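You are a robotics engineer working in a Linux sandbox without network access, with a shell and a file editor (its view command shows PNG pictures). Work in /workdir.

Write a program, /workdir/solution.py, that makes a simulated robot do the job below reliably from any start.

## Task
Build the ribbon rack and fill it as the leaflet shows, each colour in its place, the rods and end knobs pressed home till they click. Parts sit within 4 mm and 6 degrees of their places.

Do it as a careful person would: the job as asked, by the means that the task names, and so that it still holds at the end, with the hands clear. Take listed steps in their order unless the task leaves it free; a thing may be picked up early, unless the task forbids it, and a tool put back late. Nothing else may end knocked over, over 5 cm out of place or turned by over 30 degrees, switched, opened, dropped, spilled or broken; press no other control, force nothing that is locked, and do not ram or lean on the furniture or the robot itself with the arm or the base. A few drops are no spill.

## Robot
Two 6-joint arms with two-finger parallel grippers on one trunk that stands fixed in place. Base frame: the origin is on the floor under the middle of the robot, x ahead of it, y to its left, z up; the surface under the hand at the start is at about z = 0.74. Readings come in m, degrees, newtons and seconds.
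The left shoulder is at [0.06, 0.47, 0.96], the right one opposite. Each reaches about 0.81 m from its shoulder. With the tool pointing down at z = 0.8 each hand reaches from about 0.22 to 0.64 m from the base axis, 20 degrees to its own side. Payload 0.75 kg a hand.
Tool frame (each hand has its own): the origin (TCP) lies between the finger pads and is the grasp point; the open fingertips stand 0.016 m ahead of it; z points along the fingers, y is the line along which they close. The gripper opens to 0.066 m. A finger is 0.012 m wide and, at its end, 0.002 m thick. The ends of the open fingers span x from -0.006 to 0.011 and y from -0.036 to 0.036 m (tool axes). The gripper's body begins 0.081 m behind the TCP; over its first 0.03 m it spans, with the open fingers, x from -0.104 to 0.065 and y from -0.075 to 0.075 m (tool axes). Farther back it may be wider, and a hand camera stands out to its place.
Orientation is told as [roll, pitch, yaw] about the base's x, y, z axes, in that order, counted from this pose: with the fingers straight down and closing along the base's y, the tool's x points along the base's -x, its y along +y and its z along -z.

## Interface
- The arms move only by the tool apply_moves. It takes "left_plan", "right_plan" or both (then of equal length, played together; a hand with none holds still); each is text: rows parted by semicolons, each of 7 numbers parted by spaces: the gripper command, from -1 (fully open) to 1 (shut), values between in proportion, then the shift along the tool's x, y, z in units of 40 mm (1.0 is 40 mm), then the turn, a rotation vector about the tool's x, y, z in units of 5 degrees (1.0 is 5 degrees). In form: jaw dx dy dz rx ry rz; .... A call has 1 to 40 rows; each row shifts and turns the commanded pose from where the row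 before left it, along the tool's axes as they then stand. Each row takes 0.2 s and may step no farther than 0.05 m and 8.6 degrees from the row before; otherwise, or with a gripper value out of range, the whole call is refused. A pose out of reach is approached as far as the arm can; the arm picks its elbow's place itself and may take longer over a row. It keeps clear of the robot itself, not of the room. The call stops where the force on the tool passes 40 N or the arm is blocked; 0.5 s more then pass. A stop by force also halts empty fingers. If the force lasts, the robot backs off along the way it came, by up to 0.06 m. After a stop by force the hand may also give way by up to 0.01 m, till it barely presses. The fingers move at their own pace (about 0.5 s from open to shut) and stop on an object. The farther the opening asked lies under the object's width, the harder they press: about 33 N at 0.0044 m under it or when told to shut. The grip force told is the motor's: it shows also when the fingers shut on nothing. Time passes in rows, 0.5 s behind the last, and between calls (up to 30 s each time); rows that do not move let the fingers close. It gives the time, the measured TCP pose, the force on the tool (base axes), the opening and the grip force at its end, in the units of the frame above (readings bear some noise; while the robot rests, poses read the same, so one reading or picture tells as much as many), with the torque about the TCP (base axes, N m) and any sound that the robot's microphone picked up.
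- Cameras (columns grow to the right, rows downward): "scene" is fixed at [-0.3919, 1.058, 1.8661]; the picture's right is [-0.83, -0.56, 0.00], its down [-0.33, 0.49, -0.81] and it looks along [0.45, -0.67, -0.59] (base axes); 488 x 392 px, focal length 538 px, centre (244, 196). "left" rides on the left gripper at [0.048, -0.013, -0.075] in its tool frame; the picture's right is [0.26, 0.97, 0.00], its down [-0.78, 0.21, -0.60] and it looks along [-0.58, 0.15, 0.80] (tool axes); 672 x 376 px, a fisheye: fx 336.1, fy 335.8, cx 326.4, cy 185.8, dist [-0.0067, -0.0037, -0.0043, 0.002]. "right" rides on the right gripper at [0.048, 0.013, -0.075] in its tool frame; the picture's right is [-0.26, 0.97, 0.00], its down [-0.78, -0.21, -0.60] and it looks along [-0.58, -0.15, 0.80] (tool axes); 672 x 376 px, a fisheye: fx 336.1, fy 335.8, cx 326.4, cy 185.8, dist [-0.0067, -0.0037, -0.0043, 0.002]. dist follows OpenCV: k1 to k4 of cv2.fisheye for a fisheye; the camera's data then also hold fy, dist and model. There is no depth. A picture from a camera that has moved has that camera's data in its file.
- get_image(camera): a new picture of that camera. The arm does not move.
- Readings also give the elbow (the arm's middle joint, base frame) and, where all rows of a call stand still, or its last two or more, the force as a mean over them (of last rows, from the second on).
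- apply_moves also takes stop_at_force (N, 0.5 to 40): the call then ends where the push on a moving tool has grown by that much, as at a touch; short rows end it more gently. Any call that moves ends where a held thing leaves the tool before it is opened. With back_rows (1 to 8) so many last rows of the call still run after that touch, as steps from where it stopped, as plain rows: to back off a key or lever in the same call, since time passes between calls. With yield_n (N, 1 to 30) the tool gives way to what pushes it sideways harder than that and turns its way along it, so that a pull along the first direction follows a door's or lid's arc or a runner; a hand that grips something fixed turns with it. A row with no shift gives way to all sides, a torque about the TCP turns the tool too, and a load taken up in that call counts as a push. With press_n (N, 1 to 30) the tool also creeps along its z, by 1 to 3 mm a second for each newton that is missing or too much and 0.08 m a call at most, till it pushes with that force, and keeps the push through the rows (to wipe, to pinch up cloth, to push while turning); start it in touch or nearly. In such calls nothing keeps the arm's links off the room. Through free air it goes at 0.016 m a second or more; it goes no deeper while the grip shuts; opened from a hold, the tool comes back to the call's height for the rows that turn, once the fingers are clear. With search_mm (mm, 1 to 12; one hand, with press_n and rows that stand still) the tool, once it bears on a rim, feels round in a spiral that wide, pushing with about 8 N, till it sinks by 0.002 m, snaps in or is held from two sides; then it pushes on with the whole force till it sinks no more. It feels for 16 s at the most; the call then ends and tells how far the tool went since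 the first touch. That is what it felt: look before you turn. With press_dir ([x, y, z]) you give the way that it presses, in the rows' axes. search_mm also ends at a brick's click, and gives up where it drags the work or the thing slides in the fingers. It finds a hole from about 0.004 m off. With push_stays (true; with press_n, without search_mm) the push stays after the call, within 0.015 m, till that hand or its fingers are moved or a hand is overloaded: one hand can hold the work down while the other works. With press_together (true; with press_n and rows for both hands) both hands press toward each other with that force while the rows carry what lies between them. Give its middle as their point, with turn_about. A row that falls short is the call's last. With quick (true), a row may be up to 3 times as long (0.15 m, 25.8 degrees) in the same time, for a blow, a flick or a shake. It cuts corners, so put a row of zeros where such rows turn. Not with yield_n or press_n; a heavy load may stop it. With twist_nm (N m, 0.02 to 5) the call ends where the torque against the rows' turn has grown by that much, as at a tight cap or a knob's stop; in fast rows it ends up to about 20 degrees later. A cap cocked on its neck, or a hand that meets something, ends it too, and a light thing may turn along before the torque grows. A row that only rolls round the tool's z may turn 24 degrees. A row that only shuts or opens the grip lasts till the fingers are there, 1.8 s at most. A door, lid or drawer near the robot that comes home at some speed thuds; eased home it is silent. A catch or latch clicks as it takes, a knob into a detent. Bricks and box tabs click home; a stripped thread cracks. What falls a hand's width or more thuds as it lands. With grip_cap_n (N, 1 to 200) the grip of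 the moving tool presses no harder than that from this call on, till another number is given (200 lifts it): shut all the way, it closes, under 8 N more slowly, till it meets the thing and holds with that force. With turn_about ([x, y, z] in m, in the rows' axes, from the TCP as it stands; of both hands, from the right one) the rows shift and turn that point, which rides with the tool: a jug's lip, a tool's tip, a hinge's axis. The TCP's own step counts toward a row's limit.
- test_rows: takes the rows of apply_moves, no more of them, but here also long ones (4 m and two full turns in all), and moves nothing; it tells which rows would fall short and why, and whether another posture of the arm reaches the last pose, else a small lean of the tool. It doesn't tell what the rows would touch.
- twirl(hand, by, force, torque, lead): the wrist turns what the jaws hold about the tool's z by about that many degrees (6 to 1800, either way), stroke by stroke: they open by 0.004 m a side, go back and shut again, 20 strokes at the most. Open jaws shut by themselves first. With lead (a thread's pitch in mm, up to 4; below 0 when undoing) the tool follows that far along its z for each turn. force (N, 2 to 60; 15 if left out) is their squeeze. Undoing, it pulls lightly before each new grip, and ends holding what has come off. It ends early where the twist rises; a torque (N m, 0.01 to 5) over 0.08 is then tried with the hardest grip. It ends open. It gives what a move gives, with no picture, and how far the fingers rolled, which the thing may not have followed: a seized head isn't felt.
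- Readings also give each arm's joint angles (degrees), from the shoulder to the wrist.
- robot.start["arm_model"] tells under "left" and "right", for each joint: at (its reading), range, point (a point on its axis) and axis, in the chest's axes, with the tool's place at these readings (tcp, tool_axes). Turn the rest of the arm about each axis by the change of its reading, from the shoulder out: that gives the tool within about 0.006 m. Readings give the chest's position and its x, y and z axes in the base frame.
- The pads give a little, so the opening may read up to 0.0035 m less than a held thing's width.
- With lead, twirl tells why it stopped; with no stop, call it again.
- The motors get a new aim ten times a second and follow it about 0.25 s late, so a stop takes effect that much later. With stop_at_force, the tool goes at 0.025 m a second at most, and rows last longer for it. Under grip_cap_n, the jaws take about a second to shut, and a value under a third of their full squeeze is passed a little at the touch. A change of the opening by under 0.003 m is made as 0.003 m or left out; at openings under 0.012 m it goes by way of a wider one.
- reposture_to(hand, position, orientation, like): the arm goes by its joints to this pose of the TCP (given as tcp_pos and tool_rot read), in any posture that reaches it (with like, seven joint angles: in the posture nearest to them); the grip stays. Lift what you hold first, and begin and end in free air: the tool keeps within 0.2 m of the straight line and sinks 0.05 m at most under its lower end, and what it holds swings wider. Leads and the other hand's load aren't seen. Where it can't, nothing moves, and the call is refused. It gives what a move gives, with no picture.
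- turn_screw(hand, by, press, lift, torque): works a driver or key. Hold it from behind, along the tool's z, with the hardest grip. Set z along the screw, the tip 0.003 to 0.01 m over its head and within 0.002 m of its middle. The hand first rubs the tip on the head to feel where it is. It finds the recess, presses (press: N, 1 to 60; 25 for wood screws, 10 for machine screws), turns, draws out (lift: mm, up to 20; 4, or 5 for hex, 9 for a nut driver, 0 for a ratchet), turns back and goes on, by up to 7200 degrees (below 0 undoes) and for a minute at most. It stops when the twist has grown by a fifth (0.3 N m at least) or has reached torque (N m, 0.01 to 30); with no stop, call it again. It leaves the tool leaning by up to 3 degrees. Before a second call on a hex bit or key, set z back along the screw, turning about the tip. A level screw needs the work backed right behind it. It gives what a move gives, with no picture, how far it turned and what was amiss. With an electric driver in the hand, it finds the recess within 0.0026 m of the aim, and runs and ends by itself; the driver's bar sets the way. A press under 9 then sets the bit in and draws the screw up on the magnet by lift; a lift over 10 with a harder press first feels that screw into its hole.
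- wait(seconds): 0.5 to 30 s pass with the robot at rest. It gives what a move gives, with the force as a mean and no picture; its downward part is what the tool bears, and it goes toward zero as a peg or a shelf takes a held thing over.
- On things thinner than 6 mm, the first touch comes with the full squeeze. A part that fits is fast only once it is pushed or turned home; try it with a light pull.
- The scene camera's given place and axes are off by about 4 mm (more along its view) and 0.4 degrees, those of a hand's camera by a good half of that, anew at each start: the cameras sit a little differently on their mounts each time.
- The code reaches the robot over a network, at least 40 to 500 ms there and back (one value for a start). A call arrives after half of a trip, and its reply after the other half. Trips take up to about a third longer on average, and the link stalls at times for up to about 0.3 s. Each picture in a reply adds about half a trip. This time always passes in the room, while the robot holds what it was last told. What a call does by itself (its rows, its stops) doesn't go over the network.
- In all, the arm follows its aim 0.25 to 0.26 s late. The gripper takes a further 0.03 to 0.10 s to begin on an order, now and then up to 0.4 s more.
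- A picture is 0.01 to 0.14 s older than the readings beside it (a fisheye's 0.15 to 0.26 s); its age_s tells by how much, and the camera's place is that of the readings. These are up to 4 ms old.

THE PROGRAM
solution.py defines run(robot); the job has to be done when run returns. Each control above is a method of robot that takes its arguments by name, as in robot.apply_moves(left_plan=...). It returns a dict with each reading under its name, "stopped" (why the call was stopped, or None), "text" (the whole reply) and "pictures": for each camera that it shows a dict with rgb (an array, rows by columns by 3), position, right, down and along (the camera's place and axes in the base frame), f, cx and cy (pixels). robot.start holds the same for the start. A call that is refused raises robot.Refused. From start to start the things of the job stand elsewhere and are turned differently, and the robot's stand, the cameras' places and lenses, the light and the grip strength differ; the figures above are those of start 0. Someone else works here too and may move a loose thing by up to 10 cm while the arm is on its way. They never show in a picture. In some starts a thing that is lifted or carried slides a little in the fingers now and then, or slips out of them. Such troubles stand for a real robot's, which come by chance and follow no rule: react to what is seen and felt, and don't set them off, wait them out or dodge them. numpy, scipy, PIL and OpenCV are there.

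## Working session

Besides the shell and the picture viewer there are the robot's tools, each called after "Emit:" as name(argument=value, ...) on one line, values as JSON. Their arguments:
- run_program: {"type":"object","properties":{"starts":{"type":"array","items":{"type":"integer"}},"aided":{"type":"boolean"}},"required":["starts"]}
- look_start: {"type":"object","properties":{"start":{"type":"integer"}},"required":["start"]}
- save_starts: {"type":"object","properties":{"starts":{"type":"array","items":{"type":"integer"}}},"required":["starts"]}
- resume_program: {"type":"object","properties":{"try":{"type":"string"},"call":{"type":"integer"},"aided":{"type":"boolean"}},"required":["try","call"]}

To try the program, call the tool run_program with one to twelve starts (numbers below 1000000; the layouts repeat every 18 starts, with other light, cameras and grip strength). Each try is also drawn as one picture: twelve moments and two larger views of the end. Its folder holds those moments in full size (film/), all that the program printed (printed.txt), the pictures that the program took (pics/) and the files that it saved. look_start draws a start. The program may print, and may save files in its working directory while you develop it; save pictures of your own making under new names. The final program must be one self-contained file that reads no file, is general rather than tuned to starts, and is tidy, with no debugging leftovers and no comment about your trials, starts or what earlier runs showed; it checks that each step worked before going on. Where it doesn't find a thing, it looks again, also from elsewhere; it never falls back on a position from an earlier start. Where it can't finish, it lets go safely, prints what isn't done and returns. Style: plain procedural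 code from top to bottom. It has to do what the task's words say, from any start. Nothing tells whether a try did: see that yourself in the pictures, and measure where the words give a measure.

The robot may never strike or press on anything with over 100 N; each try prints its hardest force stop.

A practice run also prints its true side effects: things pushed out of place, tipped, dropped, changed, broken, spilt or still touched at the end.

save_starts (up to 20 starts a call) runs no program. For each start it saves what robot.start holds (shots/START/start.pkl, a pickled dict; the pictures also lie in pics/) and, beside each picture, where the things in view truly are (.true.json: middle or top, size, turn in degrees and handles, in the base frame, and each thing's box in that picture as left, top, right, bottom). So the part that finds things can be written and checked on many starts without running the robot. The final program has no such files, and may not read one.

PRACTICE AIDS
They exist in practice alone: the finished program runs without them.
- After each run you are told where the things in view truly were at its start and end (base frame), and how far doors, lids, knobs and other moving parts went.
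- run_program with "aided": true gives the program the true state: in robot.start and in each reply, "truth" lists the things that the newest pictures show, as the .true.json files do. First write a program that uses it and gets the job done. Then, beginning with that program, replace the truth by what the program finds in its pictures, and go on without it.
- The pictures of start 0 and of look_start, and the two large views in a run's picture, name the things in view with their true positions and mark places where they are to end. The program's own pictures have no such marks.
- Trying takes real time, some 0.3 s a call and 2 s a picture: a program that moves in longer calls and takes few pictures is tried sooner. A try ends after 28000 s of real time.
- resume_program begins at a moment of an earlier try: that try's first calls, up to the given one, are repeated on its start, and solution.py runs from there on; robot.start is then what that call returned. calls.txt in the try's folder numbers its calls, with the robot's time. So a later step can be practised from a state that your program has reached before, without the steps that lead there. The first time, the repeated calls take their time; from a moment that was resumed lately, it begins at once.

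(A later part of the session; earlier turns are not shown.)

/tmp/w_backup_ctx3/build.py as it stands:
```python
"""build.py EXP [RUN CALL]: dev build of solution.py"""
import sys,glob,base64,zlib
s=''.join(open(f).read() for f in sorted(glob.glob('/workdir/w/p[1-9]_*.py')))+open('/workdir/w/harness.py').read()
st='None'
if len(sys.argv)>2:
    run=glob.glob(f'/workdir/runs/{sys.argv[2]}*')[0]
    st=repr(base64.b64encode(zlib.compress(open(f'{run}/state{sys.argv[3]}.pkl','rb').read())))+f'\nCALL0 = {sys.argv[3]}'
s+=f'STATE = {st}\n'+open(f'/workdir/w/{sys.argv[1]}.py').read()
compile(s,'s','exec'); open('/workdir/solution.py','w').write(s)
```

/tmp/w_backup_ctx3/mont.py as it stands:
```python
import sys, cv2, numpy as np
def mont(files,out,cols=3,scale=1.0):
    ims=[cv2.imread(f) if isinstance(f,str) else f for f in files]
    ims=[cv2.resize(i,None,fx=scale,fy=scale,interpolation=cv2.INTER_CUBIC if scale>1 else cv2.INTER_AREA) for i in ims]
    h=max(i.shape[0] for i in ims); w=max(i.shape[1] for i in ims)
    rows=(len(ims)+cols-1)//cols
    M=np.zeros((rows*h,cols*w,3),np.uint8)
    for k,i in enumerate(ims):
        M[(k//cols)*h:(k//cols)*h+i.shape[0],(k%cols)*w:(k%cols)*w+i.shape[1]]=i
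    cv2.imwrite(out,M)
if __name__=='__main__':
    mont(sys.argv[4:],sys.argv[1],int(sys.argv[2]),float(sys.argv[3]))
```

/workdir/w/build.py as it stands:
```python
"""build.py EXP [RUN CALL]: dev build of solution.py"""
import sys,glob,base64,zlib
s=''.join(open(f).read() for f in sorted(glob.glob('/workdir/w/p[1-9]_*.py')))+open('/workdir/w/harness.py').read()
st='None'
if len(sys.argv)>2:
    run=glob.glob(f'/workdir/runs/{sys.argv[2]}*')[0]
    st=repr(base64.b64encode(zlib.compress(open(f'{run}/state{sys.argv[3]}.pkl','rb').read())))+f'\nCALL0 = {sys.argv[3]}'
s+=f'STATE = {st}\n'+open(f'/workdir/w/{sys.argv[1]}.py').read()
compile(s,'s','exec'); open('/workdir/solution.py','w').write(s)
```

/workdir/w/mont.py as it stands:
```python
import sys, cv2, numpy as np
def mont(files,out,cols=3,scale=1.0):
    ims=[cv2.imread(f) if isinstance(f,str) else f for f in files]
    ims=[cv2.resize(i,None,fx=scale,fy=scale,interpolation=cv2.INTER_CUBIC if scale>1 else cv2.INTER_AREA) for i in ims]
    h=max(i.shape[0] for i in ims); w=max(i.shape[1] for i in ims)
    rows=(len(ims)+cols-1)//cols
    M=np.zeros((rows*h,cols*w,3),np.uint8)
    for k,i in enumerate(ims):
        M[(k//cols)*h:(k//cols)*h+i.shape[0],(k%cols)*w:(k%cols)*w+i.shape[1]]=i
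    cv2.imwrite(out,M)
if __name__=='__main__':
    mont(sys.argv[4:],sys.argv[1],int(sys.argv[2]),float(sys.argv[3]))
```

```bash
cd /workdir; cat w/sh.py w/off.py w/z.py
```

```text
"""sh.py RUN cols scale call.. : overlays of a run's pictures -> a.png"""
import sys,glob,pickle,cv2,numpy as np
from mont import mont
run=glob.glob(f'/workdir/runs/{sys.argv[1]}*')[0]; L={e['n']:e for e in pickle.load(open(run+'/log.pkl','rb'))}
sc=float(sys.argv[3]); ims=[]
for a in sys.argv[4:]:
    n=int(a.rstrip('p')); e=L[n]; im=cv2.resize(cv2.imread(f'{run}/v{n:04d}.png'),None,fx=sc,fy=sc,interpolation=cv2.INTER_CUBIC)
    if not a.endswith('p'):
      for m in e.get('marks',{}).values():
        for u0,u1,k,g in m: cv2.circle(im,(int((u0+.5)*sc*8-4),int((u1+.5)*sc*8-4)),8,((0,255,0) if k!=1 else (255,255,0)) if g else ((0,0,255) if k!=1 else (255,0,255)),-1,cv2.LINE_AA,3)
    if e['hand']!='scene': im=cv2.rotate(im,cv2.ROTATE_180)
    cv2.putText(im,f"{n} {e['hand']}",(5,18),0,0.6,(0,255,255),1); ims.append(im)
mont(ims,'/workdir/w/a.png',int(sys.argv[2]),1)
import sys,pickle,time,os; os.environ['OPENBLAS_NUM_THREADS']='1'; sys.path.insert(0,'/workdir/w')
from mont import mont
import glob
exec(compile(''.join(open(f).read() for f in sorted(glob.glob('/workdir/w/p[1-9]_*.py'))),'core','exec'))
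np.set_printoptions(precision=2,suppress=True,linewidth=170)
def overlay(view,sc=2,text=''):
    im=cv2.resize(np.clip(view['image'][:,:,::-1],0,255).astype(np.uint8),None,fx=sc,fy=sc,interpolation=cv2.INTER_CUBIC)
    for m in view['marks'].values():
        for u0,u1,k,g in m:
            cv2.circle(im,(int((u0+.5)*sc*8-4),int((u1+.5)*sc*8-4)),9,((0,255,0) if k!=1 else (255,255,0)) if g else ((0,0,255) if k!=1 else (255,0,255)),-1,cv2.LINE_AA,3)
    im=cv2.rotate(im,cv2.ROTATE_180); cv2.putText(im,text,(5,18),0,0.6,(0,255,255),1); return im
def sup(view): return ' '.join(f"{n.replace('finger','f').replace('spool ','s').replace(' ','')}:{c:.0f}/{s:.2f}" for n,m in view['marks'].items() for c,s in [support(m)])
class Geo:
    """collects edge residuals and solves for offsets of faces"""
    def __init__(s): s.rows=[]; s.cols={}
    def add(s,v,width=6):
        names=[n for n in v['marks'] if seen(v,n)]
        if not names: return
        e=visible_edges(v,names); eye=v['hand']+' eye'
        off,sc=edge_candidates(v,e,names,np.full(len(e['kind']),float(width)))
        sl=edge_slopes(v,e,[on(eye,n) for n in names])[1][:,:3]*MM
        for i in range(len(sc)):
            n=names[e['thing'][i]]
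            if 'finger' in n or sc[i,0]<0.3 or sc[i,1]>0.7*sc[i,0]: continue
            E=things[n]['shape']['edges']; p=e['local'][i]; d=np.linalg.norm(E[:,:3]-p,axis=1); k=d.argmin(); p=p/MM; kind=n.split()[0]; row={}
            def radial():
                if kind=='bar': c=np.array([0,np.sign(p[1])*50,p[2]])
                elif kind=='upright': c=min([np.array([x,p[1],z]) for x,z in ROD_HOLES],key=lambda c:np.linalg.norm(c-p))
                elif kind=='base': c=np.array([BAR_X,BAR_Y+np.sign(p[1]-BAR_Y)*BAR_LEGS,0])
                else: c=np.array([0,p[1],0])
                return c,unit(p-c),np.linalg.norm(p-c)
            if d[k]<1e-7: faces=[E[k,6:9],E[k,9:12]]
            else: faces=[None]
            for j,f in enumerate(faces):
                c,u,r=radial()
                if f is None or (j==1 and abs(abs(f@u)-1)<1e-4 and r<30 and (kind in('rod','knob','spool') or r<6)):
                    row[kind,'r',round(r,1)]=sl[i]@u
                    if kind in('upright','base'):
                        for a in ((0,2) if kind=='upright' else (0,1)): row[kind,'hole%.0f,%.0f'%(c[0],c[1]),'xyz'[a]]=sl[i][a]
                else:
                    g=f*np.sign(f[abs(f).argmax()]); row[kind,str(g.round(1)+0),round(g@p,1)]=sl[i]@g
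            s.rows.append((row,off[i,0]))
    def solve(s,only=None):
        keys=sorted({k for r,_ in s.rows for k in r},key=str); ix={k:i for i,k in enumerate(keys)}
        A=np.zeros((len(s.rows),len(keys))); b=np.array([o for _,o in s.rows])
        for i,(r,_) in enumerate(s.rows):
            for k,x in r.items(): A[i,ix[k]]=x
        x=np.zeros(len(keys))
        for c in (5,3,2,1,.6,.6):
            w=1/(1+((b-A@x)/c)**2)**2; H=A.T@(A*w[:,None])+np.eye(len(keys))*0.3; x=np.linalg.solve(H,A.T@(w*b))
        sd=np.sqrt(np.diag(np.linalg.inv(H))); last=None
        for k,d,e in zip(keys,x,sd):
            if e<0.6 and (not only or k[0] in only):
                if k[0]!=last: print('\n'+k[0],end=': '); last=k[0]
                print(k[1],k[2],'%+.2f'%d,end=' | ')
        print()
import zlib,types
def undump(b):
    T, A, W = pickle.loads(b)
    for n, t in T.items():
        c = t.pop('colour'); things[n].update(t)
        if c and things[n]['shape']: things[n]['shape']['colour'] = c
    for h in A: arms[h].update(A[h])
    world.update(W)
_logs={}
def runlog(rn):
    run=glob.glob(f'/workdir/runs/{rn}*')[0]
    if run not in _logs: _logs[run]={e['n']:e for e in pickle.load(open(run+'/log.pkl','rb'))}
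    return run,_logs[run]
def load(rn,n):
    "the filter as it was at picture n of a run, and the view"
    run,L=runlog(rn); e=L[n]
    start_filter(pickle.load(open('/workdir/shots/7/start.pkl','rb'))); add_parts(); undump(zlib.decompress(e['state']))
    p=dict(e['picture']); p['rgb']=cv2.imread(f'{run}/v{n:04d}.png')[:,:,::-1]
    return make_view(e['hand'],p)
def tw(T): return to_twist(T) * np.r_[[1e3] * 3, [1 / DEG] * 3]
"""z.py RUN scale call:x,y,w,h[:gain] .. : zoomed crops (coordinates in the rotated picture) -> a.png"""
import sys,glob,pickle,cv2,numpy as np
from mont import mont
run=glob.glob(f'/workdir/runs/{sys.argv[1]}*')[0]; L={e['n']:e for e in pickle.load(open(run+'/log.pkl','rb'))}
sc=float(sys.argv[2]); ims=[]
for a in sys.argv[3:]:
    p=a.split(':'); n=int(p[0]); x,y,w,h=map(int,p[1].split(',')); g=float(p[2]) if len(p)>2 else 1
    im=cv2.resize(np.clip(cv2.imread(f'{run}/v{n:04d}.png')*g,0,255).astype(np.uint8),None,fx=sc,fy=sc,interpolation=cv2.INTER_CUBIC)
    for m in L[n].get('marks',{}).values():
        for u0,u1,k,gd in m[:,:4]: cv2.circle(im,(int((u0+.5)*sc*8-4),int((u1+.5)*sc*8-4)),12,((0,255,0) if k!=1 else (255,255,0)) if gd else ((0,0,255) if k!=1 else (255,0,255)),-1,cv2.LINE_AA,3)
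    im=cv2.rotate(im,cv2.ROTATE_180)[int(y*sc):int((y+h)*sc),int(x*sc):int((x+w)*sc)]; ims.append(np.ascontiguousarray(im))
mont(ims,'/workdir/w/a.png',min(len(ims),3),1)
```

```bash
cd /workdir/w; python3 build.py full
```

```text
(no output)
```

Emit:
run_program(starts=[0,1,2,3,5,12])

```text
start 0: the program ran to its end; ended at 955 s after 598 calls; force stops 0; side effects: none; picture: runs/023_start0/film.png
truly, at the start (base frame, m): rack base middle [0.453, -0.111, 0.754], turned -103.0 degrees; rack upright middle [0.458, 0.303, 0.828], turned -3.0 degrees; ribbon spool middle [0.446, -0.364, 0.774], turned -3.0 degrees; ribbon spool middle [0.541, -0.425, 0.774], turned -3.0 degrees; ribbon spool middle [0.348, -0.359, 0.774], turned -3.0 degrees; ribbon spool middle [0.546, -0.313, 0.774], turned -3.0 degrees; ribbon spool middle [0.44, -0.476, 0.774], turned -3.0 degrees; ribbon spool middle [0.345, -0.415, 0.774], turned -3.0 degrees; ribbon spool middle [0.544, -0.369, 0.774], turned -3.0 degrees; ribbon spool middle [0.342, -0.471, 0.774], turned -3.0 degrees; ribbon spool middle [0.449, -0.308, 0.774], turned -3.0 degrees; ribbon spool middle [0.538, -0.481, 0.774], turned -3.0 degrees; ribbon spool middle [0.351, -0.303, 0.774], turned -3.0 degrees; ribbon spool middle [0.443, -0.42, 0.774], turned -3.0 degrees; guide bar middle [0.335, 0.163, 0.766], turned -132.0 degrees; long rod middle [0.572, 0.183, 0.762], turned -3.0 degrees
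truly, at the end (base frame, m): rack base middle [0.441, -0.097, 0.754], turned -98.0 degrees; rack upright middle [0.467, -0.026, 0.828], turned -8.0 degrees; ribbon spool middle [0.392, -0.041, 0.808], turned 170.0 degrees; ribbon spool middle [0.389, -0.058, 0.807], turned -10.0 degrees; ribbon spool middle [0.387, -0.076, 0.807], turned 171.0 degrees; ribbon spool middle [0.384, -0.094, 0.807], turned 171.0 degrees; ribbon spool middle [0.381, -0.112, 0.806], turned -9.0 degrees; ribbon spool middle [0.462, -0.053, 0.842], turned 171.0 degrees; ribbon spool middle [0.455, -0.106, 0.842], turned -9.0 degrees; ribbon spool middle [0.457, -0.088, 0.842], turned 171.0 degrees; ribbon spool middle [0.461, -0.071, 0.842], turned 171.0 degrees; ribbon spool middle [0.529, -0.1, 0.877], turned -9.0 degrees; ribbon spool middle [0.532, -0.082, 0.877], turned 171.0 degrees; ribbon spool middle [0.534, -0.064, 0.877], turned 171.0 degrees; guide bar middle [0.334, 0.163, 0.766], turned -132.0 degrees; long rod middle [0.387, -0.073, 0.809], turned -10.0 degrees
base: the base has not followed the hand
base: the base has not followed the hand
base: the base has not followed the hand
knob 1: the knob 1 has not clicked
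knob 1: the knob 1 has not clicked
knob 1: the knob 1 does not lie in the fingers as it did
knob 1: the knob 1 does not lie in the fingers as it did
knob 1: the knob 1 is not where it was
knob 1: the knob 1 does not lie in the fingers as it did
Given up: the knob 1 would not go in.
Not done: knob 1, knob 2, knob 3, bar
calls 598 real 1401

start 1: the program ran to its end; ended at 76 s after 51 calls; force stops 0; side effects: none; picture: runs/023_start1/film.png
truly, at the start (base frame, m): rack base middle [0.507, -0.037, 0.754], turned -100.0 degrees; rack upright middle [0.481, 0.385, 0.828], turned -4.0 degrees; ribbon spool middle [0.482, -0.292, 0.774], turned -7.0 degrees; ribbon spool middle [0.572, -0.36, 0.774], turned -7.0 degrees; ribbon spool middle [0.384, -0.28, 0.774], turned -7.0 degrees; ribbon spool middle [0.586, -0.249, 0.774], turned -7.0 degrees; ribbon spool middle [0.467, -0.403, 0.774], turned -7.0 degrees; ribbon spool middle [0.377, -0.335, 0.774], turned -7.0 degrees; ribbon spool middle [0.579, -0.305, 0.774], turned -7.0 degrees; ribbon spool middle [0.37, -0.391, 0.774], turned -7.0 degrees; ribbon spool middle [0.489, -0.237, 0.774], turned -7.0 degrees; ribbon spool middle [0.564, -0.416, 0.774], turned -7.0 degrees; ribbon spool middle [0.392, -0.224, 0.774], turned -7.0 degrees; ribbon spool middle [0.474, -0.348, 0.774], turned -7.0 degrees; guide bar middle [0.362, 0.272, 0.768], turned -94.0 degrees; long rod middle [0.593, 0.264, 0.762], turned -4.0 degrees
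truly, at the end (base frame, m): rack base middle [0.507, -0.037, 0.754], turned -100.0 degrees; rack upright middle [0.481, 0.385, 0.828], turned -4.0 degrees; ribbon spool middle [0.482, -0.292, 0.774], turned -7.0 degrees; ribbon spool middle [0.572, -0.36, 0.774], turned -7.0 degrees; ribbon spool middle [0.384, -0.28, 0.774], turned -7.0 degrees; ribbon spool middle [0.586, -0.249, 0.774], turned -7.0 degrees; ribbon spool middle [0.467, -0.403, 0.774], turned -7.0 degrees; ribbon spool middle [0.377, -0.335, 0.774], turned -7.0 degrees; ribbon spool middle [0.579, -0.305, 0.774], turned -7.0 degrees; ribbon spool middle [0.37, -0.391, 0.774], turned -7.0 degrees; ribbon spool middle [0.489, -0.237, 0.774], turned -7.0 degrees; ribbon spool middle [0.564, -0.416, 0.774], turned -7.0 degrees; ribbon spool middle [0.392, -0.224, 0.774], turned -7.0 degrees; ribbon spool middle [0.474, -0.348, 0.774], turned -7.0 degrees; guide bar middle [0.362, 0.272, 0.768], turned -94.0 degrees; long rod middle [0.593, 0.264, 0.762], turned -4.0 degrees
base: no hand reaches the base's slot
base: no hand reaches the base's slot
base: no hand reaches the base's slot
base: no hand reaches the base's slot
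base: no hand reaches the base's slot
base: no hand reaches the base's slot
base: no hand reaches the base's slot
base: no hand reaches the base's slot
Given up: the base would not come within reach.
Not done: upright, rod 1, rod 2, rod 3, spool 6, spool 11, spool 2, spool 9, spool 8, spool 3, spool 5, spool 4, spool 10, spool 7, spool 1, spool 12, knob 1, knob 2, knob 3, bar
calls 51 real 81

start 2: the program ran to its end; ended at 634 s after 414 calls; force stops 0; side effects: none; picture: runs/023_start2/film.png
truly, at the start (base frame, m): rack base middle [0.438, -0.009, 0.754], turned 100.0 degrees; rack upright middle [0.466, 0.37, 0.828], turned 0.0 degrees; ribbon spool middle [0.442, -0.31, 0.774], turned 8.0 degrees; ribbon spool middle [0.546, -0.352, 0.774], turned 8.0 degrees; ribbon spool middle [0.345, -0.323, 0.774], turned 8.0 degrees; ribbon spool middle [0.531, -0.241, 0.774], turned 8.0 degrees; ribbon spool middle [0.457, -0.421, 0.774], turned 8.0 degrees; ribbon spool middle [0.352, -0.378, 0.774], turned 8.0 degrees; ribbon spool middle [0.539, -0.297, 0.774], turned 8.0 degrees; ribbon spool middle [0.359, -0.434, 0.774], turned 8.0 degrees; ribbon spool middle [0.434, -0.254, 0.774], turned 8.0 degrees; ribbon spool middle [0.554, -0.408, 0.774], turned 8.0 degrees; ribbon spool middle [0.337, -0.267, 0.774], turned 8.0 degrees; ribbon spool middle [0.449, -0.365, 0.774], turned 8.0 degrees; guide bar middle [0.314, 0.312, 0.753], turned 86.0 degrees; long rod middle [0.586, 0.256, 0.762], turned 0.0 degrees
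truly, at the end (base frame, m): rack base middle [0.383, -0.082, 0.754], turned -112.0 degrees; rack upright middle [0.424, -0.018, 0.828], turned -22.0 degrees; ribbon spool middle [0.44, -0.323, 0.774], turned 7.0 degrees; ribbon spool middle [0.544, -0.366, 0.774], turned 7.0 degrees; ribbon spool middle [0.343, -0.335, 0.774], turned 7.0 degrees; ribbon spool middle [0.531, -0.255, 0.774], turned 7.0 degrees; ribbon spool middle [0.454, -0.434, 0.774], turned 7.0 degrees; ribbon spool middle [0.35, -0.39, 0.774], turned 7.0 degrees; ribbon spool middle [0.537, -0.311, 0.774], turned 7.0 degrees; ribbon spool middle [0.357, -0.446, 0.774], turned 7.0 degrees; ribbon spool middle [0.433, -0.267, 0.774], turned 7.0 degrees; ribbon spool middle [0.551, -0.422, 0.774], turned 7.0 degrees; ribbon spool middle [0.336, -0.279, 0.774], turned 7.0 degrees; ribbon spool middle [0.447, -0.379, 0.774], turned 7.0 degrees; guide bar middle [0.312, 0.313, 0.753], turned 88.0 degrees; long rod middle [0.336, -0.046, 0.81], turned -22.0 degrees
base: a move was stopped: stopped in row 7 (left hand): the arm was blocked (hand on something outside); the commanded pose is now the measured one
base: a move was stopped: stopped in row 11 (left hand): the arm was blocked (hand on something outside); the commanded pose is now the measured one
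rod 3: the rod 3 catches at its place
rod 3: the rod 3 has not clicked
rod 3: the rod 3 has not clicked
rod 3: the rod 3 has not clicked
rod 3: the rod 3 has not clicked
rod 3: the rod 3 has not clicked
Given up: the rod 3 would not go in.
Not done: rod 3, spool 6, spool 11, spool 2, spool 9, spool 8, spool 3, spool 5, spool 4, spool 10, spool 7, spool 1, spool 12, knob 1, knob 2, knob 3, bar
calls 414 real 691

start 3: the program ran to its end; ended at 312 s after 157 calls; force stops 0; side effects: none; picture: runs/023_start3/film.png
truly, at the start (base frame, m): rack base middle [0.427, -0.083, 0.754], turned -24.0 degrees; rack upright middle [0.451, 0.335, 0.828], turned -1.0 degrees; ribbon spool middle [0.438, -0.375, 0.774], turned 4.0 degrees; ribbon spool middle [0.54, -0.424, 0.774], turned 4.0 degrees; ribbon spool middle [0.34, -0.382, 0.774], turned 4.0 degrees; ribbon spool middle [0.532, -0.312, 0.774], turned 4.0 degrees; ribbon spool middle [0.446, -0.487, 0.774], turned 4.0 degrees; ribbon spool middle [0.344, -0.438, 0.774], turned 4.0 degrees; ribbon spool middle [0.536, -0.368, 0.774], turned 4.0 degrees; ribbon spool middle [0.348, -0.494, 0.774], turned 4.0 degrees; ribbon spool middle [0.434, -0.319, 0.774], turned 4.0 degrees; ribbon spool middle [0.544, -0.479, 0.774], turned 4.0 degrees; ribbon spool middle [0.336, -0.326, 0.774], turned 4.0 degrees; ribbon spool middle [0.442, -0.431, 0.774], turned 4.0 degrees; guide bar middle [0.331, 0.253, 0.766], turned -55.0 degrees; long rod middle [0.568, 0.219, 0.762], turned -1.0 degrees
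truly, at the end (base frame, m): rack base middle [0.384, -0.036, 0.754], turned -97.0 degrees; rack upright middle [0.46, 0.207, 0.78], turned -8.0 degrees; ribbon spool middle [0.438, -0.375, 0.774], turned 4.0 degrees; ribbon spool middle [0.54, -0.424, 0.774], turned 4.0 degrees; ribbon spool middle [0.34, -0.382, 0.774], turned 4.0 degrees; ribbon spool middle [0.532, -0.312, 0.774], turned 4.0 degrees; ribbon spool middle [0.446, -0.487, 0.774], turned 4.0 degrees; ribbon spool middle [0.344, -0.438, 0.774], turned 4.0 degrees; ribbon spool middle [0.536, -0.368, 0.774], turned 4.0 degrees; ribbon spool middle [0.348, -0.494, 0.774], turned 4.0 degrees; ribbon spool middle [0.434, -0.319, 0.774], turned 4.0 degrees; ribbon spool middle [0.544, -0.479, 0.774], turned 4.0 degrees; ribbon spool middle [0.336, -0.326, 0.774], turned 4.0 degrees; ribbon spool middle [0.442, -0.431, 0.774], turned 4.0 degrees; guide bar middle [0.308, 0.235, 0.763], turned -49.0 degrees; long rod middle [0.569, 0.215, 0.762], turned -1.0 degrees
base: the base has not followed the hand
base: the base has not followed the hand
upright: the upright has slipped from the fingers
upright: there is no way to carry the upright
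upright: there is no way to carry the upright
upright: there is no way to carry the upright
upright: there is no way to carry the upright
upright: there is no way to carry the upright
Given up: the upright would not go in.
Not done: upright, rod 1, rod 2, rod 3, spool 6, spool 11, spool 2, spool 9, spool 8, spool 3, spool 5, spool 4, spool 10, spool 7, spool 1, spool 12, knob 1, knob 2, knob 3, bar
calls 157 real 317

start 5: the program ran to its end; ended at 1122 s after 677 calls; force stops 0; side effects: none; picture: runs/023_start5/film.png
truly, at the start (base frame, m): rack base middle [0.389, -0.001, 0.754], turned -169.0 degrees; rack upright middle [0.416, 0.42, 0.828], turned 0.0 degrees; ribbon spool middle [0.417, -0.286, 0.774], turned 3.0 degrees; ribbon spool middle [0.518, -0.338, 0.774], turned 3.0 degrees; ribbon spool middle [0.319, -0.29, 0.774], turned 3.0 degrees; ribbon spool middle [0.513, -0.226, 0.774], turned 3.0 degrees; ribbon spool middle [0.422, -0.398, 0.774], turned 3.0 degrees; ribbon spool middle [0.322, -0.346, 0.774], turned 3.0 degrees; ribbon spool middle [0.515, -0.282, 0.774], turned 3.0 degrees; ribbon spool middle [0.324, -0.402, 0.774], turned 3.0 degrees; ribbon spool middle [0.415, -0.23, 0.774], turned 3.0 degrees; ribbon spool middle [0.52, -0.393, 0.774], turned 3.0 degrees; ribbon spool middle [0.317, -0.234, 0.774], turned 3.0 degrees; ribbon spool middle [0.42, -0.342, 0.774], turned 3.0 degrees; guide bar middle [0.261, 0.222, 0.763], turned 72.0 degrees; long rod middle [0.536, 0.306, 0.762], turned 0.0 degrees
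truly, at the end (base frame, m): rack base middle [0.38, -0.019, 0.754], turned -102.0 degrees; rack upright middle [0.411, 0.05, 0.828], turned -12.0 degrees; ribbon spool middle [0.335, 0.039, 0.807], turned 167.0 degrees; ribbon spool middle [0.331, 0.022, 0.807], turned -12.0 degrees; ribbon spool middle [0.327, 0.004, 0.807], turned 168.0 degrees; ribbon spool middle [0.323, -0.013, 0.807], turned -12.0 degrees; ribbon spool middle [0.32, -0.032, 0.806], turned 168.0 degrees; ribbon spool middle [0.405, 0.023, 0.842], turned 168.0 degrees; ribbon spool middle [0.393, -0.03, 0.842], turned -12.0 degrees; ribbon spool middle [0.397, -0.012, 0.842], turned 168.0 degrees; ribbon spool middle [0.401, 0.005, 0.842], turned 168.0 degrees; ribbon spool middle [0.468, -0.027, 0.877], turned -12.0 degrees; ribbon spool middle [0.472, -0.01, 0.877], turned 168.0 degrees; ribbon spool middle [0.475, 0.008, 0.877], turned 168.0 degrees; guide bar middle [0.276, -0.007, 0.776], turned -102.0 degrees; long rod middle [0.328, 0.008, 0.809], turned -178.0 degrees
base: the base has not followed the hand
base: the base has not followed the hand
base: the base has not followed the hand
rod 2: the rod 2 has not clicked
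bar: the bar is not where it was
The rack is built and filled.
calls 677 real 1187

start 12: the program ran to its end; ended at 1188 s after 698 calls; force stops 0; side effects: spool rack bar on the floor; picture: runs/023_start12/film.png
truly, at the start (base frame, m): rack base middle [0.463, -0.024, 0.754], turned 98.0 degrees; rack upright middle [0.417, 0.391, 0.828], turned 1.0 degrees; ribbon spool middle [0.424, -0.29, 0.774], turned -1.0 degrees; ribbon spool middle [0.521, -0.347, 0.774], turned -1.0 degrees; ribbon spool middle [0.326, -0.288, 0.774], turned -1.0 degrees; ribbon spool middle [0.523, -0.235, 0.774], turned -1.0 degrees; ribbon spool middle [0.422, -0.402, 0.774], turned -1.0 degrees; ribbon spool middle [0.325, -0.344, 0.774], turned -1.0 degrees; ribbon spool middle [0.522, -0.291, 0.774], turned -1.0 degrees; ribbon spool middle [0.324, -0.4, 0.774], turned -1.0 degrees; ribbon spool middle [0.425, -0.234, 0.774], turned -1.0 degrees; ribbon spool middle [0.52, -0.403, 0.774], turned -1.0 degrees; ribbon spool middle [0.327, -0.232, 0.774], turned -1.0 degrees; ribbon spool middle [0.423, -0.346, 0.774], turned -1.0 degrees; guide bar middle [0.308, 0.268, 0.768], turned -89.0 degrees; long rod middle [0.54, 0.279, 0.762], turned 1.0 degrees
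truly, at the end (base frame, m): rack base middle [0.375, -0.033, 0.754], turned -99.0 degrees; rack upright middle [0.402, 0.037, 0.828], turned -9.0 degrees; ribbon spool middle [0.326, 0.023, 0.808], turned 169.0 degrees; ribbon spool middle [0.324, 0.005, 0.807], turned -10.0 degrees; ribbon spool middle [0.321, -0.013, 0.807], turned 170.0 degrees; ribbon spool middle [0.318, -0.03, 0.807], turned -10.0 degrees; ribbon spool middle [0.315, -0.048, 0.806], turned 171.0 degrees; ribbon spool middle [0.398, 0.01, 0.842], turned 170.0 degrees; ribbon spool middle [0.388, -0.043, 0.842], turned -9.0 degrees; ribbon spool middle [0.391, -0.025, 0.842], turned 171.0 degrees; ribbon spool middle [0.395, -0.008, 0.842], turned 170.0 degrees; ribbon spool middle [0.462, -0.039, 0.877], turned -9.0 degrees; ribbon spool middle [0.466, -0.021, 0.877], turned 170.0 degrees; ribbon spool middle [0.468, -0.003, 0.877], turned 170.0 degrees; guide bar middle [0.571, 0.628, 0.007], turned 10.0 degrees; end knob middle [0.311, -0.07, 0.808], turned 169.0 degrees
base: a move was stopped: stopped in row 10 (right hand): the arm was blocked (hand on something outside); the commanded pose is now the measured one
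spool 6: the spool 6 does not line up with its place
knob 3: the knob 3 is not between the fingers
knob 3: the knob 3 is not between the fingers
bar: the rack is not where it was
bar: the rack is not where it was
bar: the rack is not where it was
bar: the rack is not where it was
bar: the rack is not where it was
bar: the rack is not where it was
Given up: the bar would not go in.
Not done: bar
calls 698 real 1473
```

```bash
cd /workdir; for s in 0 2 5 12; do echo "=== $s"; grep -E "== done|push|heard|TROUBLE" runs/023_start$s/log.txt | awk '/push/{last=$0; n++; next} /heard/{print "   last:", last, "|", $0; next} /TROUBLE/{print "   last:", last, "|", $0; next}' | cut -c1-170; done
```

```text
=== 0
   last:    push 10 short 0.4 |   #124   heard: snap
   last:    push 10 short 1.8 |   #160   heard: snap
   last:    push 6 short 0.8 |   #229   heard: snap
   last:    push 30 short -2.1 | TROUBLE knob 1 the knob 1 has not clicked
   last:    push 30 short -1.5 | TROUBLE knob 1 the knob 1 has not clicked
   last:    push 30 short -1.5 | TROUBLE knob 1 the knob 1 does not lie in the fingers as it did
   last:    push 30 short -1.5 | TROUBLE knob 1 the knob 1 does not lie in the fingers as it did
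   last:    push 30 short -1.5 | TROUBLE knob 1 the knob 1 is not where it was
   last:    push 30 short -1.5 | TROUBLE knob 1 the knob 1 does not lie in the fingers as it did
=== 2
   last:  |   #142   heard: snap
   last:    push 10 short 2.1 |   #178   heard: snap
   last:    push 14 short 0.2 | TROUBLE rod 3 the rod 3 catches at its place
   last:    push 30 short -6.0 | TROUBLE rod 3 the rod 3 has not clicked
   last:    push 30 short -18.0 | TROUBLE rod 3 the rod 3 has not clicked
   last:    push 30 short -17.7 | TROUBLE rod 3 the rod 3 has not clicked
   last:    push 30 short -17.2 | TROUBLE rod 3 the rod 3 has not clicked
   last:    push 30 short -14.2 | TROUBLE rod 3 the rod 3 has not clicked
=== 5
   last:    push 6 short 0.3 |   #149   heard: snap
   last:    push 30 short -5.1 | TROUBLE rod 2 the rod 2 has not clicked
   last:    push 22 short -1.0 |   #215   heard: snap
   last:    push 6 short 2.7 |   #250   heard: snap
   last:    push 6 short 2.7 |   #524   heard: snap
   last:    push 6 short 4.3 |   #577   heard: snap
   last:    push 10 short 1.1 |   #616   heard: snap
   last:    push 6 short 0.8 | TROUBLE bar the bar is not where it was
=== 12
   last:  |   #136   heard: snap
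   last:    push 6 short 0.0 |   #170   heard: snap
   last:    push 6 short 3.2 |   #205   heard: snap
   last:    push 10 short 2.2 | TROUBLE spool 6 the spool 6 does not line up with its place
   last:    push 10 short 2.2 |   #516   heard: snap
   last:    push 10 short 2.1 |   #557   heard: snap
   last:    push 14 short 1.3 | TROUBLE knob 3 the knob 3 is not between the fingers
   last:    push 14 short 1.3 | TROUBLE knob 3 the knob 3 is not between the fingers
   last:    push 10 short 1.6 |   #643   heard: snap
   last:    push 14 short 0.7 | TROUBLE bar the rack is not where it was
   last:    push 14 short 0.7 | TROUBLE bar the rack is not where it was
   last:    push 14 short 0.7 | TROUBLE bar the rack is not where it was
   last:    push 14 short 0.7 | TROUBLE bar the rack is not where it was
   last:    push 14 short 0.7 | TROUBLE bar the rack is not where it was
   last:    push 14 short 0.7 | TROUBLE bar the rack is not where it was
   last:    push 14 short 0.7 |   #695   heard: thud, thud
```

View /workdir/runs/023_start5/film.png

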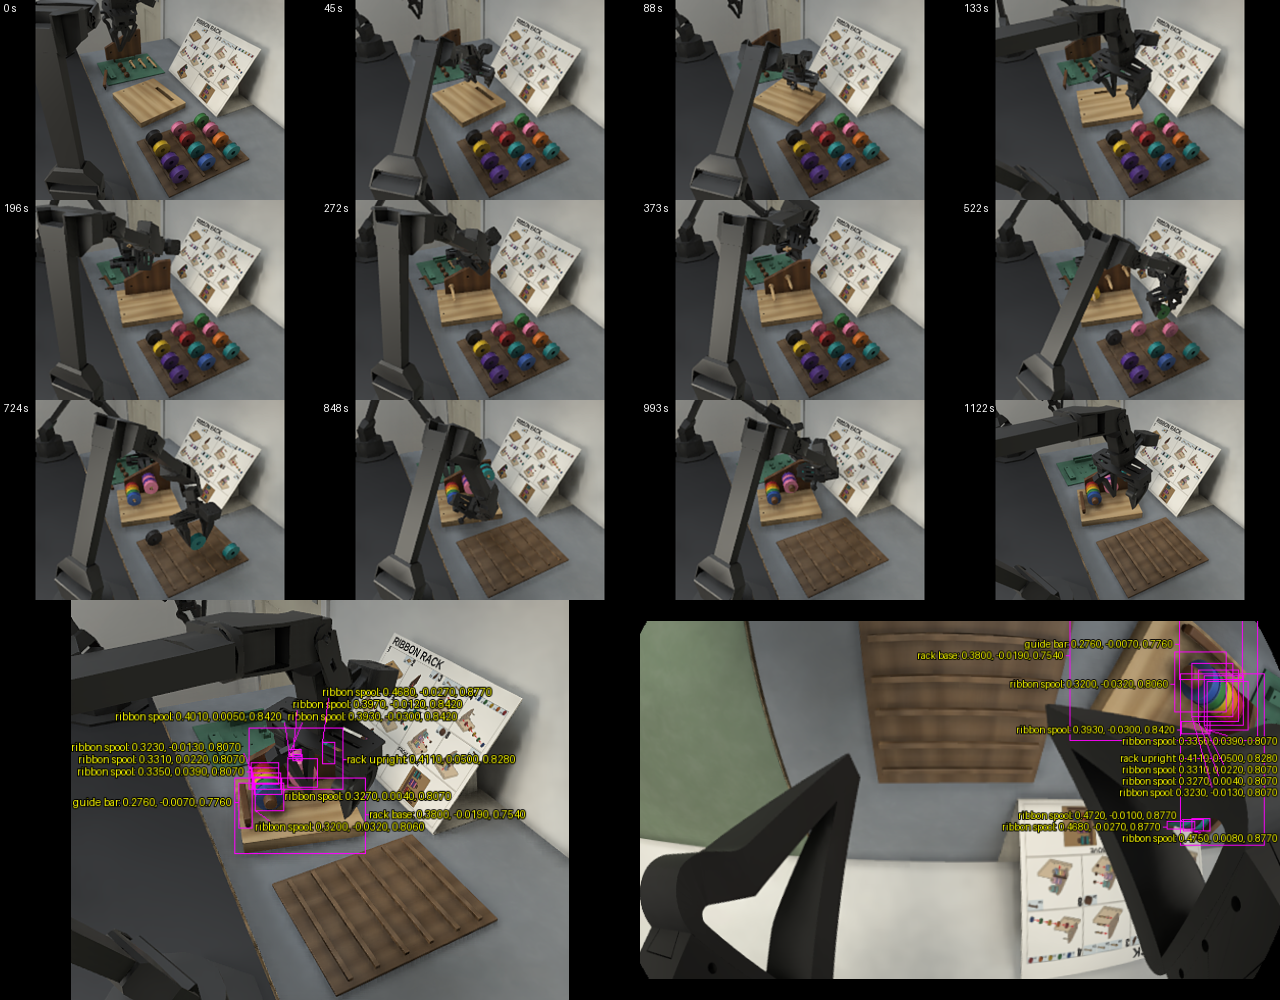

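```bash
cd /workdir; awk '/== done spool 12|== done spool 1 /{f=1} f' runs/023_start0/log.txt | awk '/step.*knob 1/{f=1} f' | cut -c1-200 | head -90
```

```text
step left knob 1 merit 0.77 G [ -0.   3.  10. 107. 107. -34.] q [  19.   32.  115.   60.   39. -123.]
  #459 l t722 n10 at [408. 270. 822.] err [-1.  -0.1 -0.9  0.   0.1  0.2] F [5.7, -1.0, -2.4] gap 41.6 g 0.0
  #460 l see mat:99/1.00 base:31/0.77 bar:17/0.46 up:53/1.00 knob1:56/0.84 knob2:43/0.82 knob3:35/0.89
  #461 l t724 n3 at [408. 246. 790.] err [-0.2 -1.2  0.3  0.1 -0.   0. ] F [-3.9, 1.8, 2.4] gap 41.6 g 0.1
  #462 l see mat:89/0.97 base:33/0.88 up:47/1.00 knob1:58/0.71 knob2:46/0.85 knob3:27/0.70 s6:6/0.67 s11:6/0.50
  #463 l t726 n3 at [407. 233. 771.] err [-0.5 -0.1  0.8  0.1  0.   0. ] F [-4.4, 1.0, 2.6] gap 41.6 g 0.1
  #464 l t727 n0 at [407. 232. 771.] err  F [-6.1, 2.8, 4.7] gap 24.8 g 33.5
  #465 l t729 n4 at [405. 234. 808.] err [-1.8  1.2 -2.2  0.3  0.4 -0.2] F [2.4, -1.3, -4.4] gap 24.8 g 33.1
step right knob 1 merit 0.71 G [ -8.  -8.   3. -92.  47. -16.] q [  46.   24.   75.   31.   56. -109.]
  #466 r t732 n9 at [ 388.  -47. 1054.] err [-0.1 -0.8  2.  -0.  -0.1 -0.1] F [6.5, 6.0, 1.5] gap 41.6 g 0.1
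  #467 l t735 n10 at [393.  11. 997.] err [ 0.1  2.4  0.2  0.   0.1 -0. ] F [-4.7, 4.3, 0.5] gap 24.8 g 33.3
  #468 l see tray:39/1.00 base:13/1.00 up:81/1.00 knob1:40/0.97 s1:19/1.00 s3:21/1.00 s4:12/1.00 s5:24/0.92 s7:18/0.83 s10:24/1.00 s12:20/1.00
  #469 r see mat:21/1.00 bar:58/0.88 knob1:31/0.94 knob2:7/1.00
  #470 r t737 n3 at [ 388.  -18. 1019.] err [-0.8  0.9  0.2 -0.1 -0.3  0. ] F [1.3, 0.7, 3.4] gap 41.6 g 0.0
  #471 r see mat:28/0.96 bar:65/0.88 knob1:32/1.00
  #472 r t738 n3 at [ 390.   -5. 1001.] err [ 0.6  1.  -0.1  0.  -0.  -0.2] F [-4.6, -5.1, -0.7] gap 41.6 g 0.1
  #473 r t740 n0 at [ 390.   -5. 1001.] err  F [-5.4, -7.8, -0.1] gap 24.8 g 32.6
  #474 l t742 n0 at [394.  10. 999.] err  F [-0.1, -0.8, 0.3] gap 36.7 g 0.1
  #475 l t744 n4 at [ 395.   56. 1019.] err [ 0.5  0.1  1.  -0.2  0.1  0.1] F [4.6, -3.8, -2.1] gap 36.7 g 0.0
== held knob 1 call 475
   brace [-72.  21.  52. 101. 101. -42.]
  #476 l t746 n7 at [402.  34. 821.] err [ 0.4  0.1 -1.   0.1 -0.3 -0.2] F [-4.6, 4.2, 1.7] gap 0.0 g 25.9
  #477 l see base:113/0.89 up:81/1.00
  #478 l t748 n3 at [403.  14. 821.] err [ 4.8  2.8 -0.5 -0.1 -0.2  0.4] F [-4.8, 11.0, 1.3] gap 0.0 g 25.7
  #479 l see base:120/0.98 up:95/1.00
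  #480 l t750 n2 at [406.  12. 820.] err [ 7.8  6.5 -1.3  0.  -0.3  0.5] F [-3.8, 12.7, 1.3] gap 0.0 g 26.0
  #481 r t753 n12 at [ 369. -185.  817.] err [-1.6  0.2  0.2 -0.   0.1  0.1] F [-4.0, -1.7, 2.4] gap 24.8 g 33.2
  #482 r see base:108/0.65 bar:6/0.94 up:40/0.88 knob1:23/1.00 s3:18/0.83 s4:13/0.92 s5:17/0.76 s8:29/0.97 s10:17/0.94
  #483 r t756 n3 at [ 374. -161.  817.] err [ 0.1 -0.   0.3 -0.   0.  -0.2] F [-3.7, -2.7, 2.2] gap 24.8 g 33.6
  #484 l see base:151/0.96 up:100/0.99
  #485 r see mat:8/1.00 base:72/0.88 bar:19/0.93 up:36/0.97 knob1:23/1.00 s3:16/0.94 s4:22/0.95 s5:19/0.89 s8:52/1.00 s10:18/1.00
  #486 r t759 n6 at [ 376. -149.  816.] err [-0.3 -5.5 -2.  -0.3 -0.1 -0.2] F [-10.2, -16.3, 6.5] gap 24.8 g 32.3
   entered knob 1 2.4 [ 0.6 -7.6 -1.9 -0.3 -0.1 -0.2]
  #487 r t761 n3 at [ 374. -160.  814.] err [-0.5  0.9 -1.7 -0.   0.2 -0.1] F [4.2, 3.5, -0.9] gap 24.8 g 33.6
  #488 r t762 n1 at [ 375. -158.  817.] err [ 1.3  0.2 -0.1 -0.1  0.1 -0.4] F [-0.5, -0.5, -0.4] gap 24.8 g 32.7
  #489 l see base:151/0.92 up:100/0.99
  #490 r see mat:7/0.86 base:69/0.90 bar:16/0.89 up:37/1.00 knob1:22/0.97 s3:16/0.88 s4:23/0.96 s5:23/0.87 s8:52/0.94 s10:19/0.95
  #491 r t764 n6 at [ 376. -147.  814.] err [-0.2 -5.3 -2.8 -0.5  0.2 -0.2] F [-9.2, -15.3, 6.0] gap 24.8 g 33.3
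   entered knob 1 2.7 [ 0.6 -7.3 -2.8 -0.5  0.2 -0.2]
  #492 r t766 n3 at [ 374. -158.  813.] err [-1.   0.6 -1.1 -0.1  0.2 -0.1] F [4.6, 3.4, -0.7] gap 24.8 g 33.0
  #493 r t767 n1 at [ 373. -155.  818.] err [-1.4  1.4 -0.6 -0.1  0.2  0.1] F [1.0, 0.5, -0.8] gap 24.8 g 32.8
  #494 l see base:152/0.93 up:100/0.99
  #495 r see f1:73/0.85 base:63/0.95 bar:8/0.84 up:36/1.00 knob1:22/0.81 s3:17/0.88 s4:22/0.95 s5:22/0.95 s8:49/1.00 s10:12/0.75 s11:9/0.00
  #496 r t770 n7 at [ 377. -144.  815.] err [ 0.2 -5.7 -2.8 -0.4  0.1 -0. ] F [-11.6, -18.1, 8.3] gap 24.8 g 32.8
   entered knob 1 2.3 [ 1.  -7.7 -1.2 -0.4  0.1 -0. ]
  #497 r t772 n3 at [ 376. -154.  814.] err [ 0.   0.9 -0.6 -0.2  0.  -0. ] F [4.1, 3.1, 0.7] gap 24.8 g 32.8
  #498 r t773 n1 at [ 376. -153.  815.] err [-0.6  0.1 -0.8 -0.1  0.   0.1] F [-1.3, 0.6, -0.7] gap 24.8 g 33.2
  #499 l see base:153/0.93 up:100/0.99
  #500 r see base:59/0.90 up:37/1.00 knob1:23/0.90 s2:8/0.25 s3:18/0.89 s4:25/0.92 s5:27/0.85 s8:37/0.97 s9:8/0.12 s10:16/0.94 s11:10/0.00
  #501 r t776 n6 at [ 377. -141.  812.] err [-2.1 -3.4 -4.  -0.6  0.1  0.3] F [-9.4, -12.9, 4.9] gap 24.8 g 33.3
  #502 r see base:47/0.98 up:35/1.00 knob1:21/0.72 s2:2/0.50 s3:22/0.95 s4:22/0.95 s5:26/0.85 s6:6/0.17 s8:43/0.77 s9:2/0.00 s10:11/1.00 s11:4/0.00
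   entered knob 1 4.2 [-0.1 -5.8 -4.7 -7.3 -0.1  2.3]
  #503 l t778 n1 at [399.   9. 818.] err [ 1.   1.9 -2.1  0.3 -0.   0. ] F [6.6, 3.2, -2.9] gap 0.0 g 26.1
  #503 r t778 n1 at [ 376. -137.  814.] err [-1.4 -1.  -3.1 -0.4 -0.1  0.3] F [-0.7, -8.9, 0.6] gap 24.8 g 32.8
   push 6 short 1.2
  #504 l t779 n1 at [399.   9. 819.] err [ 1.2  2.1 -1.7  0.3  0.1  0.2] F [4.0, 13.2, -2.9] gap 0.0 g 26.3
  #504 r t779 n1 at [ 376. -137.  814.] err [-1.1 -0.9 -2.9 -0.4  0.3 -0.1] F [-5.4, -17.7, -0.9] gap 24.8 g 32.9
   push 10 short 1.1
  #505 l t780 n1 at [400.   9. 820.] err [ 1.8  1.7 -0.5  0.2 -0.1  0.2] F [2.6, 18.9, -3.3] gap 0.0 g 25.4
  #505 r t780 n1 at [ 377. -136.  814.] err [-0.8 -0.4 -2.5 -0.4  0.3  0. ] F [-5.8, -17.1, -0.6] gap 24.8 g 33.4
   push 14 short 0.5
  #506 l t782 n1 at [400.   8. 821.] err [ 2.1  0.7  0.7 -0.2 -0.1  0.3] F [-0.2, 23.1, -1.0] gap 0.0 g 26.1
  #506 r t782 n1 at [ 377. -136.  815.] err [-0.7  0.3 -1.7 -0.3  0.1  0.1] F [-2.9, -17.4, -0.6] gap 24.8 g 33.2
   push 18 short -0.2
  #507 l t783 n1 at [399.   7. 821.] err [ 1.  -0.2  0.6  0.1  0.1  0.4] F [4.0, 25.2, 0.1] gap 0.0 g 25.4
  #507 r t783 n1 at [ 377. -135.  816.] err [-0.4  1.1 -0.8 -0.1 -0.2  0.1] F [0.4, -19.5, -1.0] gap 24.8 g 32.8
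   push 22 short -1.0
  #508 l t784 n1 at [399.   7. 821.] err [ 0.8 -0.4  1.   0.   0.2  0.2] F [4.0, 27.7, -0.3] gap 0.0 g 25.7
  #508 r t784 n1 at [ 377. -134.  816.] err [-0.4  1.6 -0.7 -0.1 -0.1 -0.1] F [-2.2, -21.9, -1.3] gap 24.8 g 33.2
   push 26 short -1.5
  #509 l t785 n1 at [400.   6. 822.] err [ 1.9 -0.8  1.4 -0.1 -0.1  0.3] F [6.5, 28.3, -0.7] gap 0.0 g 25.8
  #509 r t785 n1 at [ 377. -134.  817.] err [-0.2  2.2 -0.1 -0.  -0.1 -0. ] F [-3.5, -28.0, -1.3] gap 24.5 g 33.2
   push 30 short -2.1
  #510 l t786 n1 at [398.   8. 821.] err [-0.1 -0.2  0.1 -0.2  0.2 -0. ] F [4.3, -4.9, -2.7] gap 0.0 g 26.1
  #510 r t786 n1 at [ 377. -134.  816.] err [ 0.1 -0.1 -0.4 -0.1 -0.5  0.2] F [2.2, -2.6, -0.4] gap 24.5 g 33.0
  #511 r t788 n5 at [ 372. -153.  814.] err [-2.4  1.7 -1.8 -0.1  0.2 -0.2] F [3.9, 2.7, 0.2] gap 24.5 g 33.5
TROUBLE knob 1 the knob 1 has not clicked
  #512 l t793 n14 at [ 300.  361. 1030.] err [-0.3  1.2 -0.4  0.1 -0.2  0. ] F [4.7, -1.1, 2.1] gap 0.0 g 25.5
  #513 r t797 n12 at [ 300. -358. 1030.] err [ 0.   2.   0.   0.2  0.1 -0.1] F [1.7, 1.0, -3.5] gap 24.5 g 32.6
  #514 l t800 n9 at [ 350.   35. 1011.] err [-0.5 -2.1 -0.8  0.1 -0.   0.2] F [-5.4, 7.7, -3.0] gap 66.1 g 0.1
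  #515 l see mat:50/1.00 tray:56/1.00 base:116/0.59 up:112/0.98 s1:16/1.00 s2:19/0.79 s3:17/1.00 s4:9/1.00 s5:18/0.94 s6:18/1.00 s7:19/0.89 s8:9/0.78 s9:3/0.33 s10:18/0.83 s11:17/1.00 s12:16/1.00
  #516 l t802 n3 at [398.  25. 971.] err [ 0.5 -2.   0.5 -0.2  0.1 -0. ] F [-6.7, 8.1, -2.1] gap 66.1 g 0.1
  #517 l see mat:22/1.00 tray:77/1.00 base:115/0.89 up:87/0.97 s1:18/1.00 s2:12/0.92 s3:19/1.00 s4:9/1.00 s5:21/1.00 s6:20/1.00 s7:18/0.94 s8:10/0.90 s9:2/0.50 s10:21/0.76 s11:16/1.00 s12:19/1.00
step right knob 1 merit 1 G [  1.  -4.   6. -93. 103.  56.] q [ 26. -24. 120.  -1.  74.   6.]
== held knob 1 call 517
   brace [-72.  21.  52. 101. 101. -42.]
  #518 l t807 n10 at [401.  36. 821.] err [-0.2  0.1  0.7  0.2 -0.   0.2] F [0.9, -1.2, 2.8] gap 0.0 g 24.3
  #519 l see base:141/0.87 up:82/1.00
  #520 l t809 n3 at [397.  11. 820.] err [-0.7 -0.6 -0.3  0.   0.1 -0.2] F [-4.9, 4.5, 2.4] gap 0.0 g 24.1
  #521 l see base:137/0.90 up:98/0.99
```

```bash
cd /workdir/w; python3 sh.py 023_start0 2 1.0 485 490 500 502 482p 484
```

```text
(no output)
```

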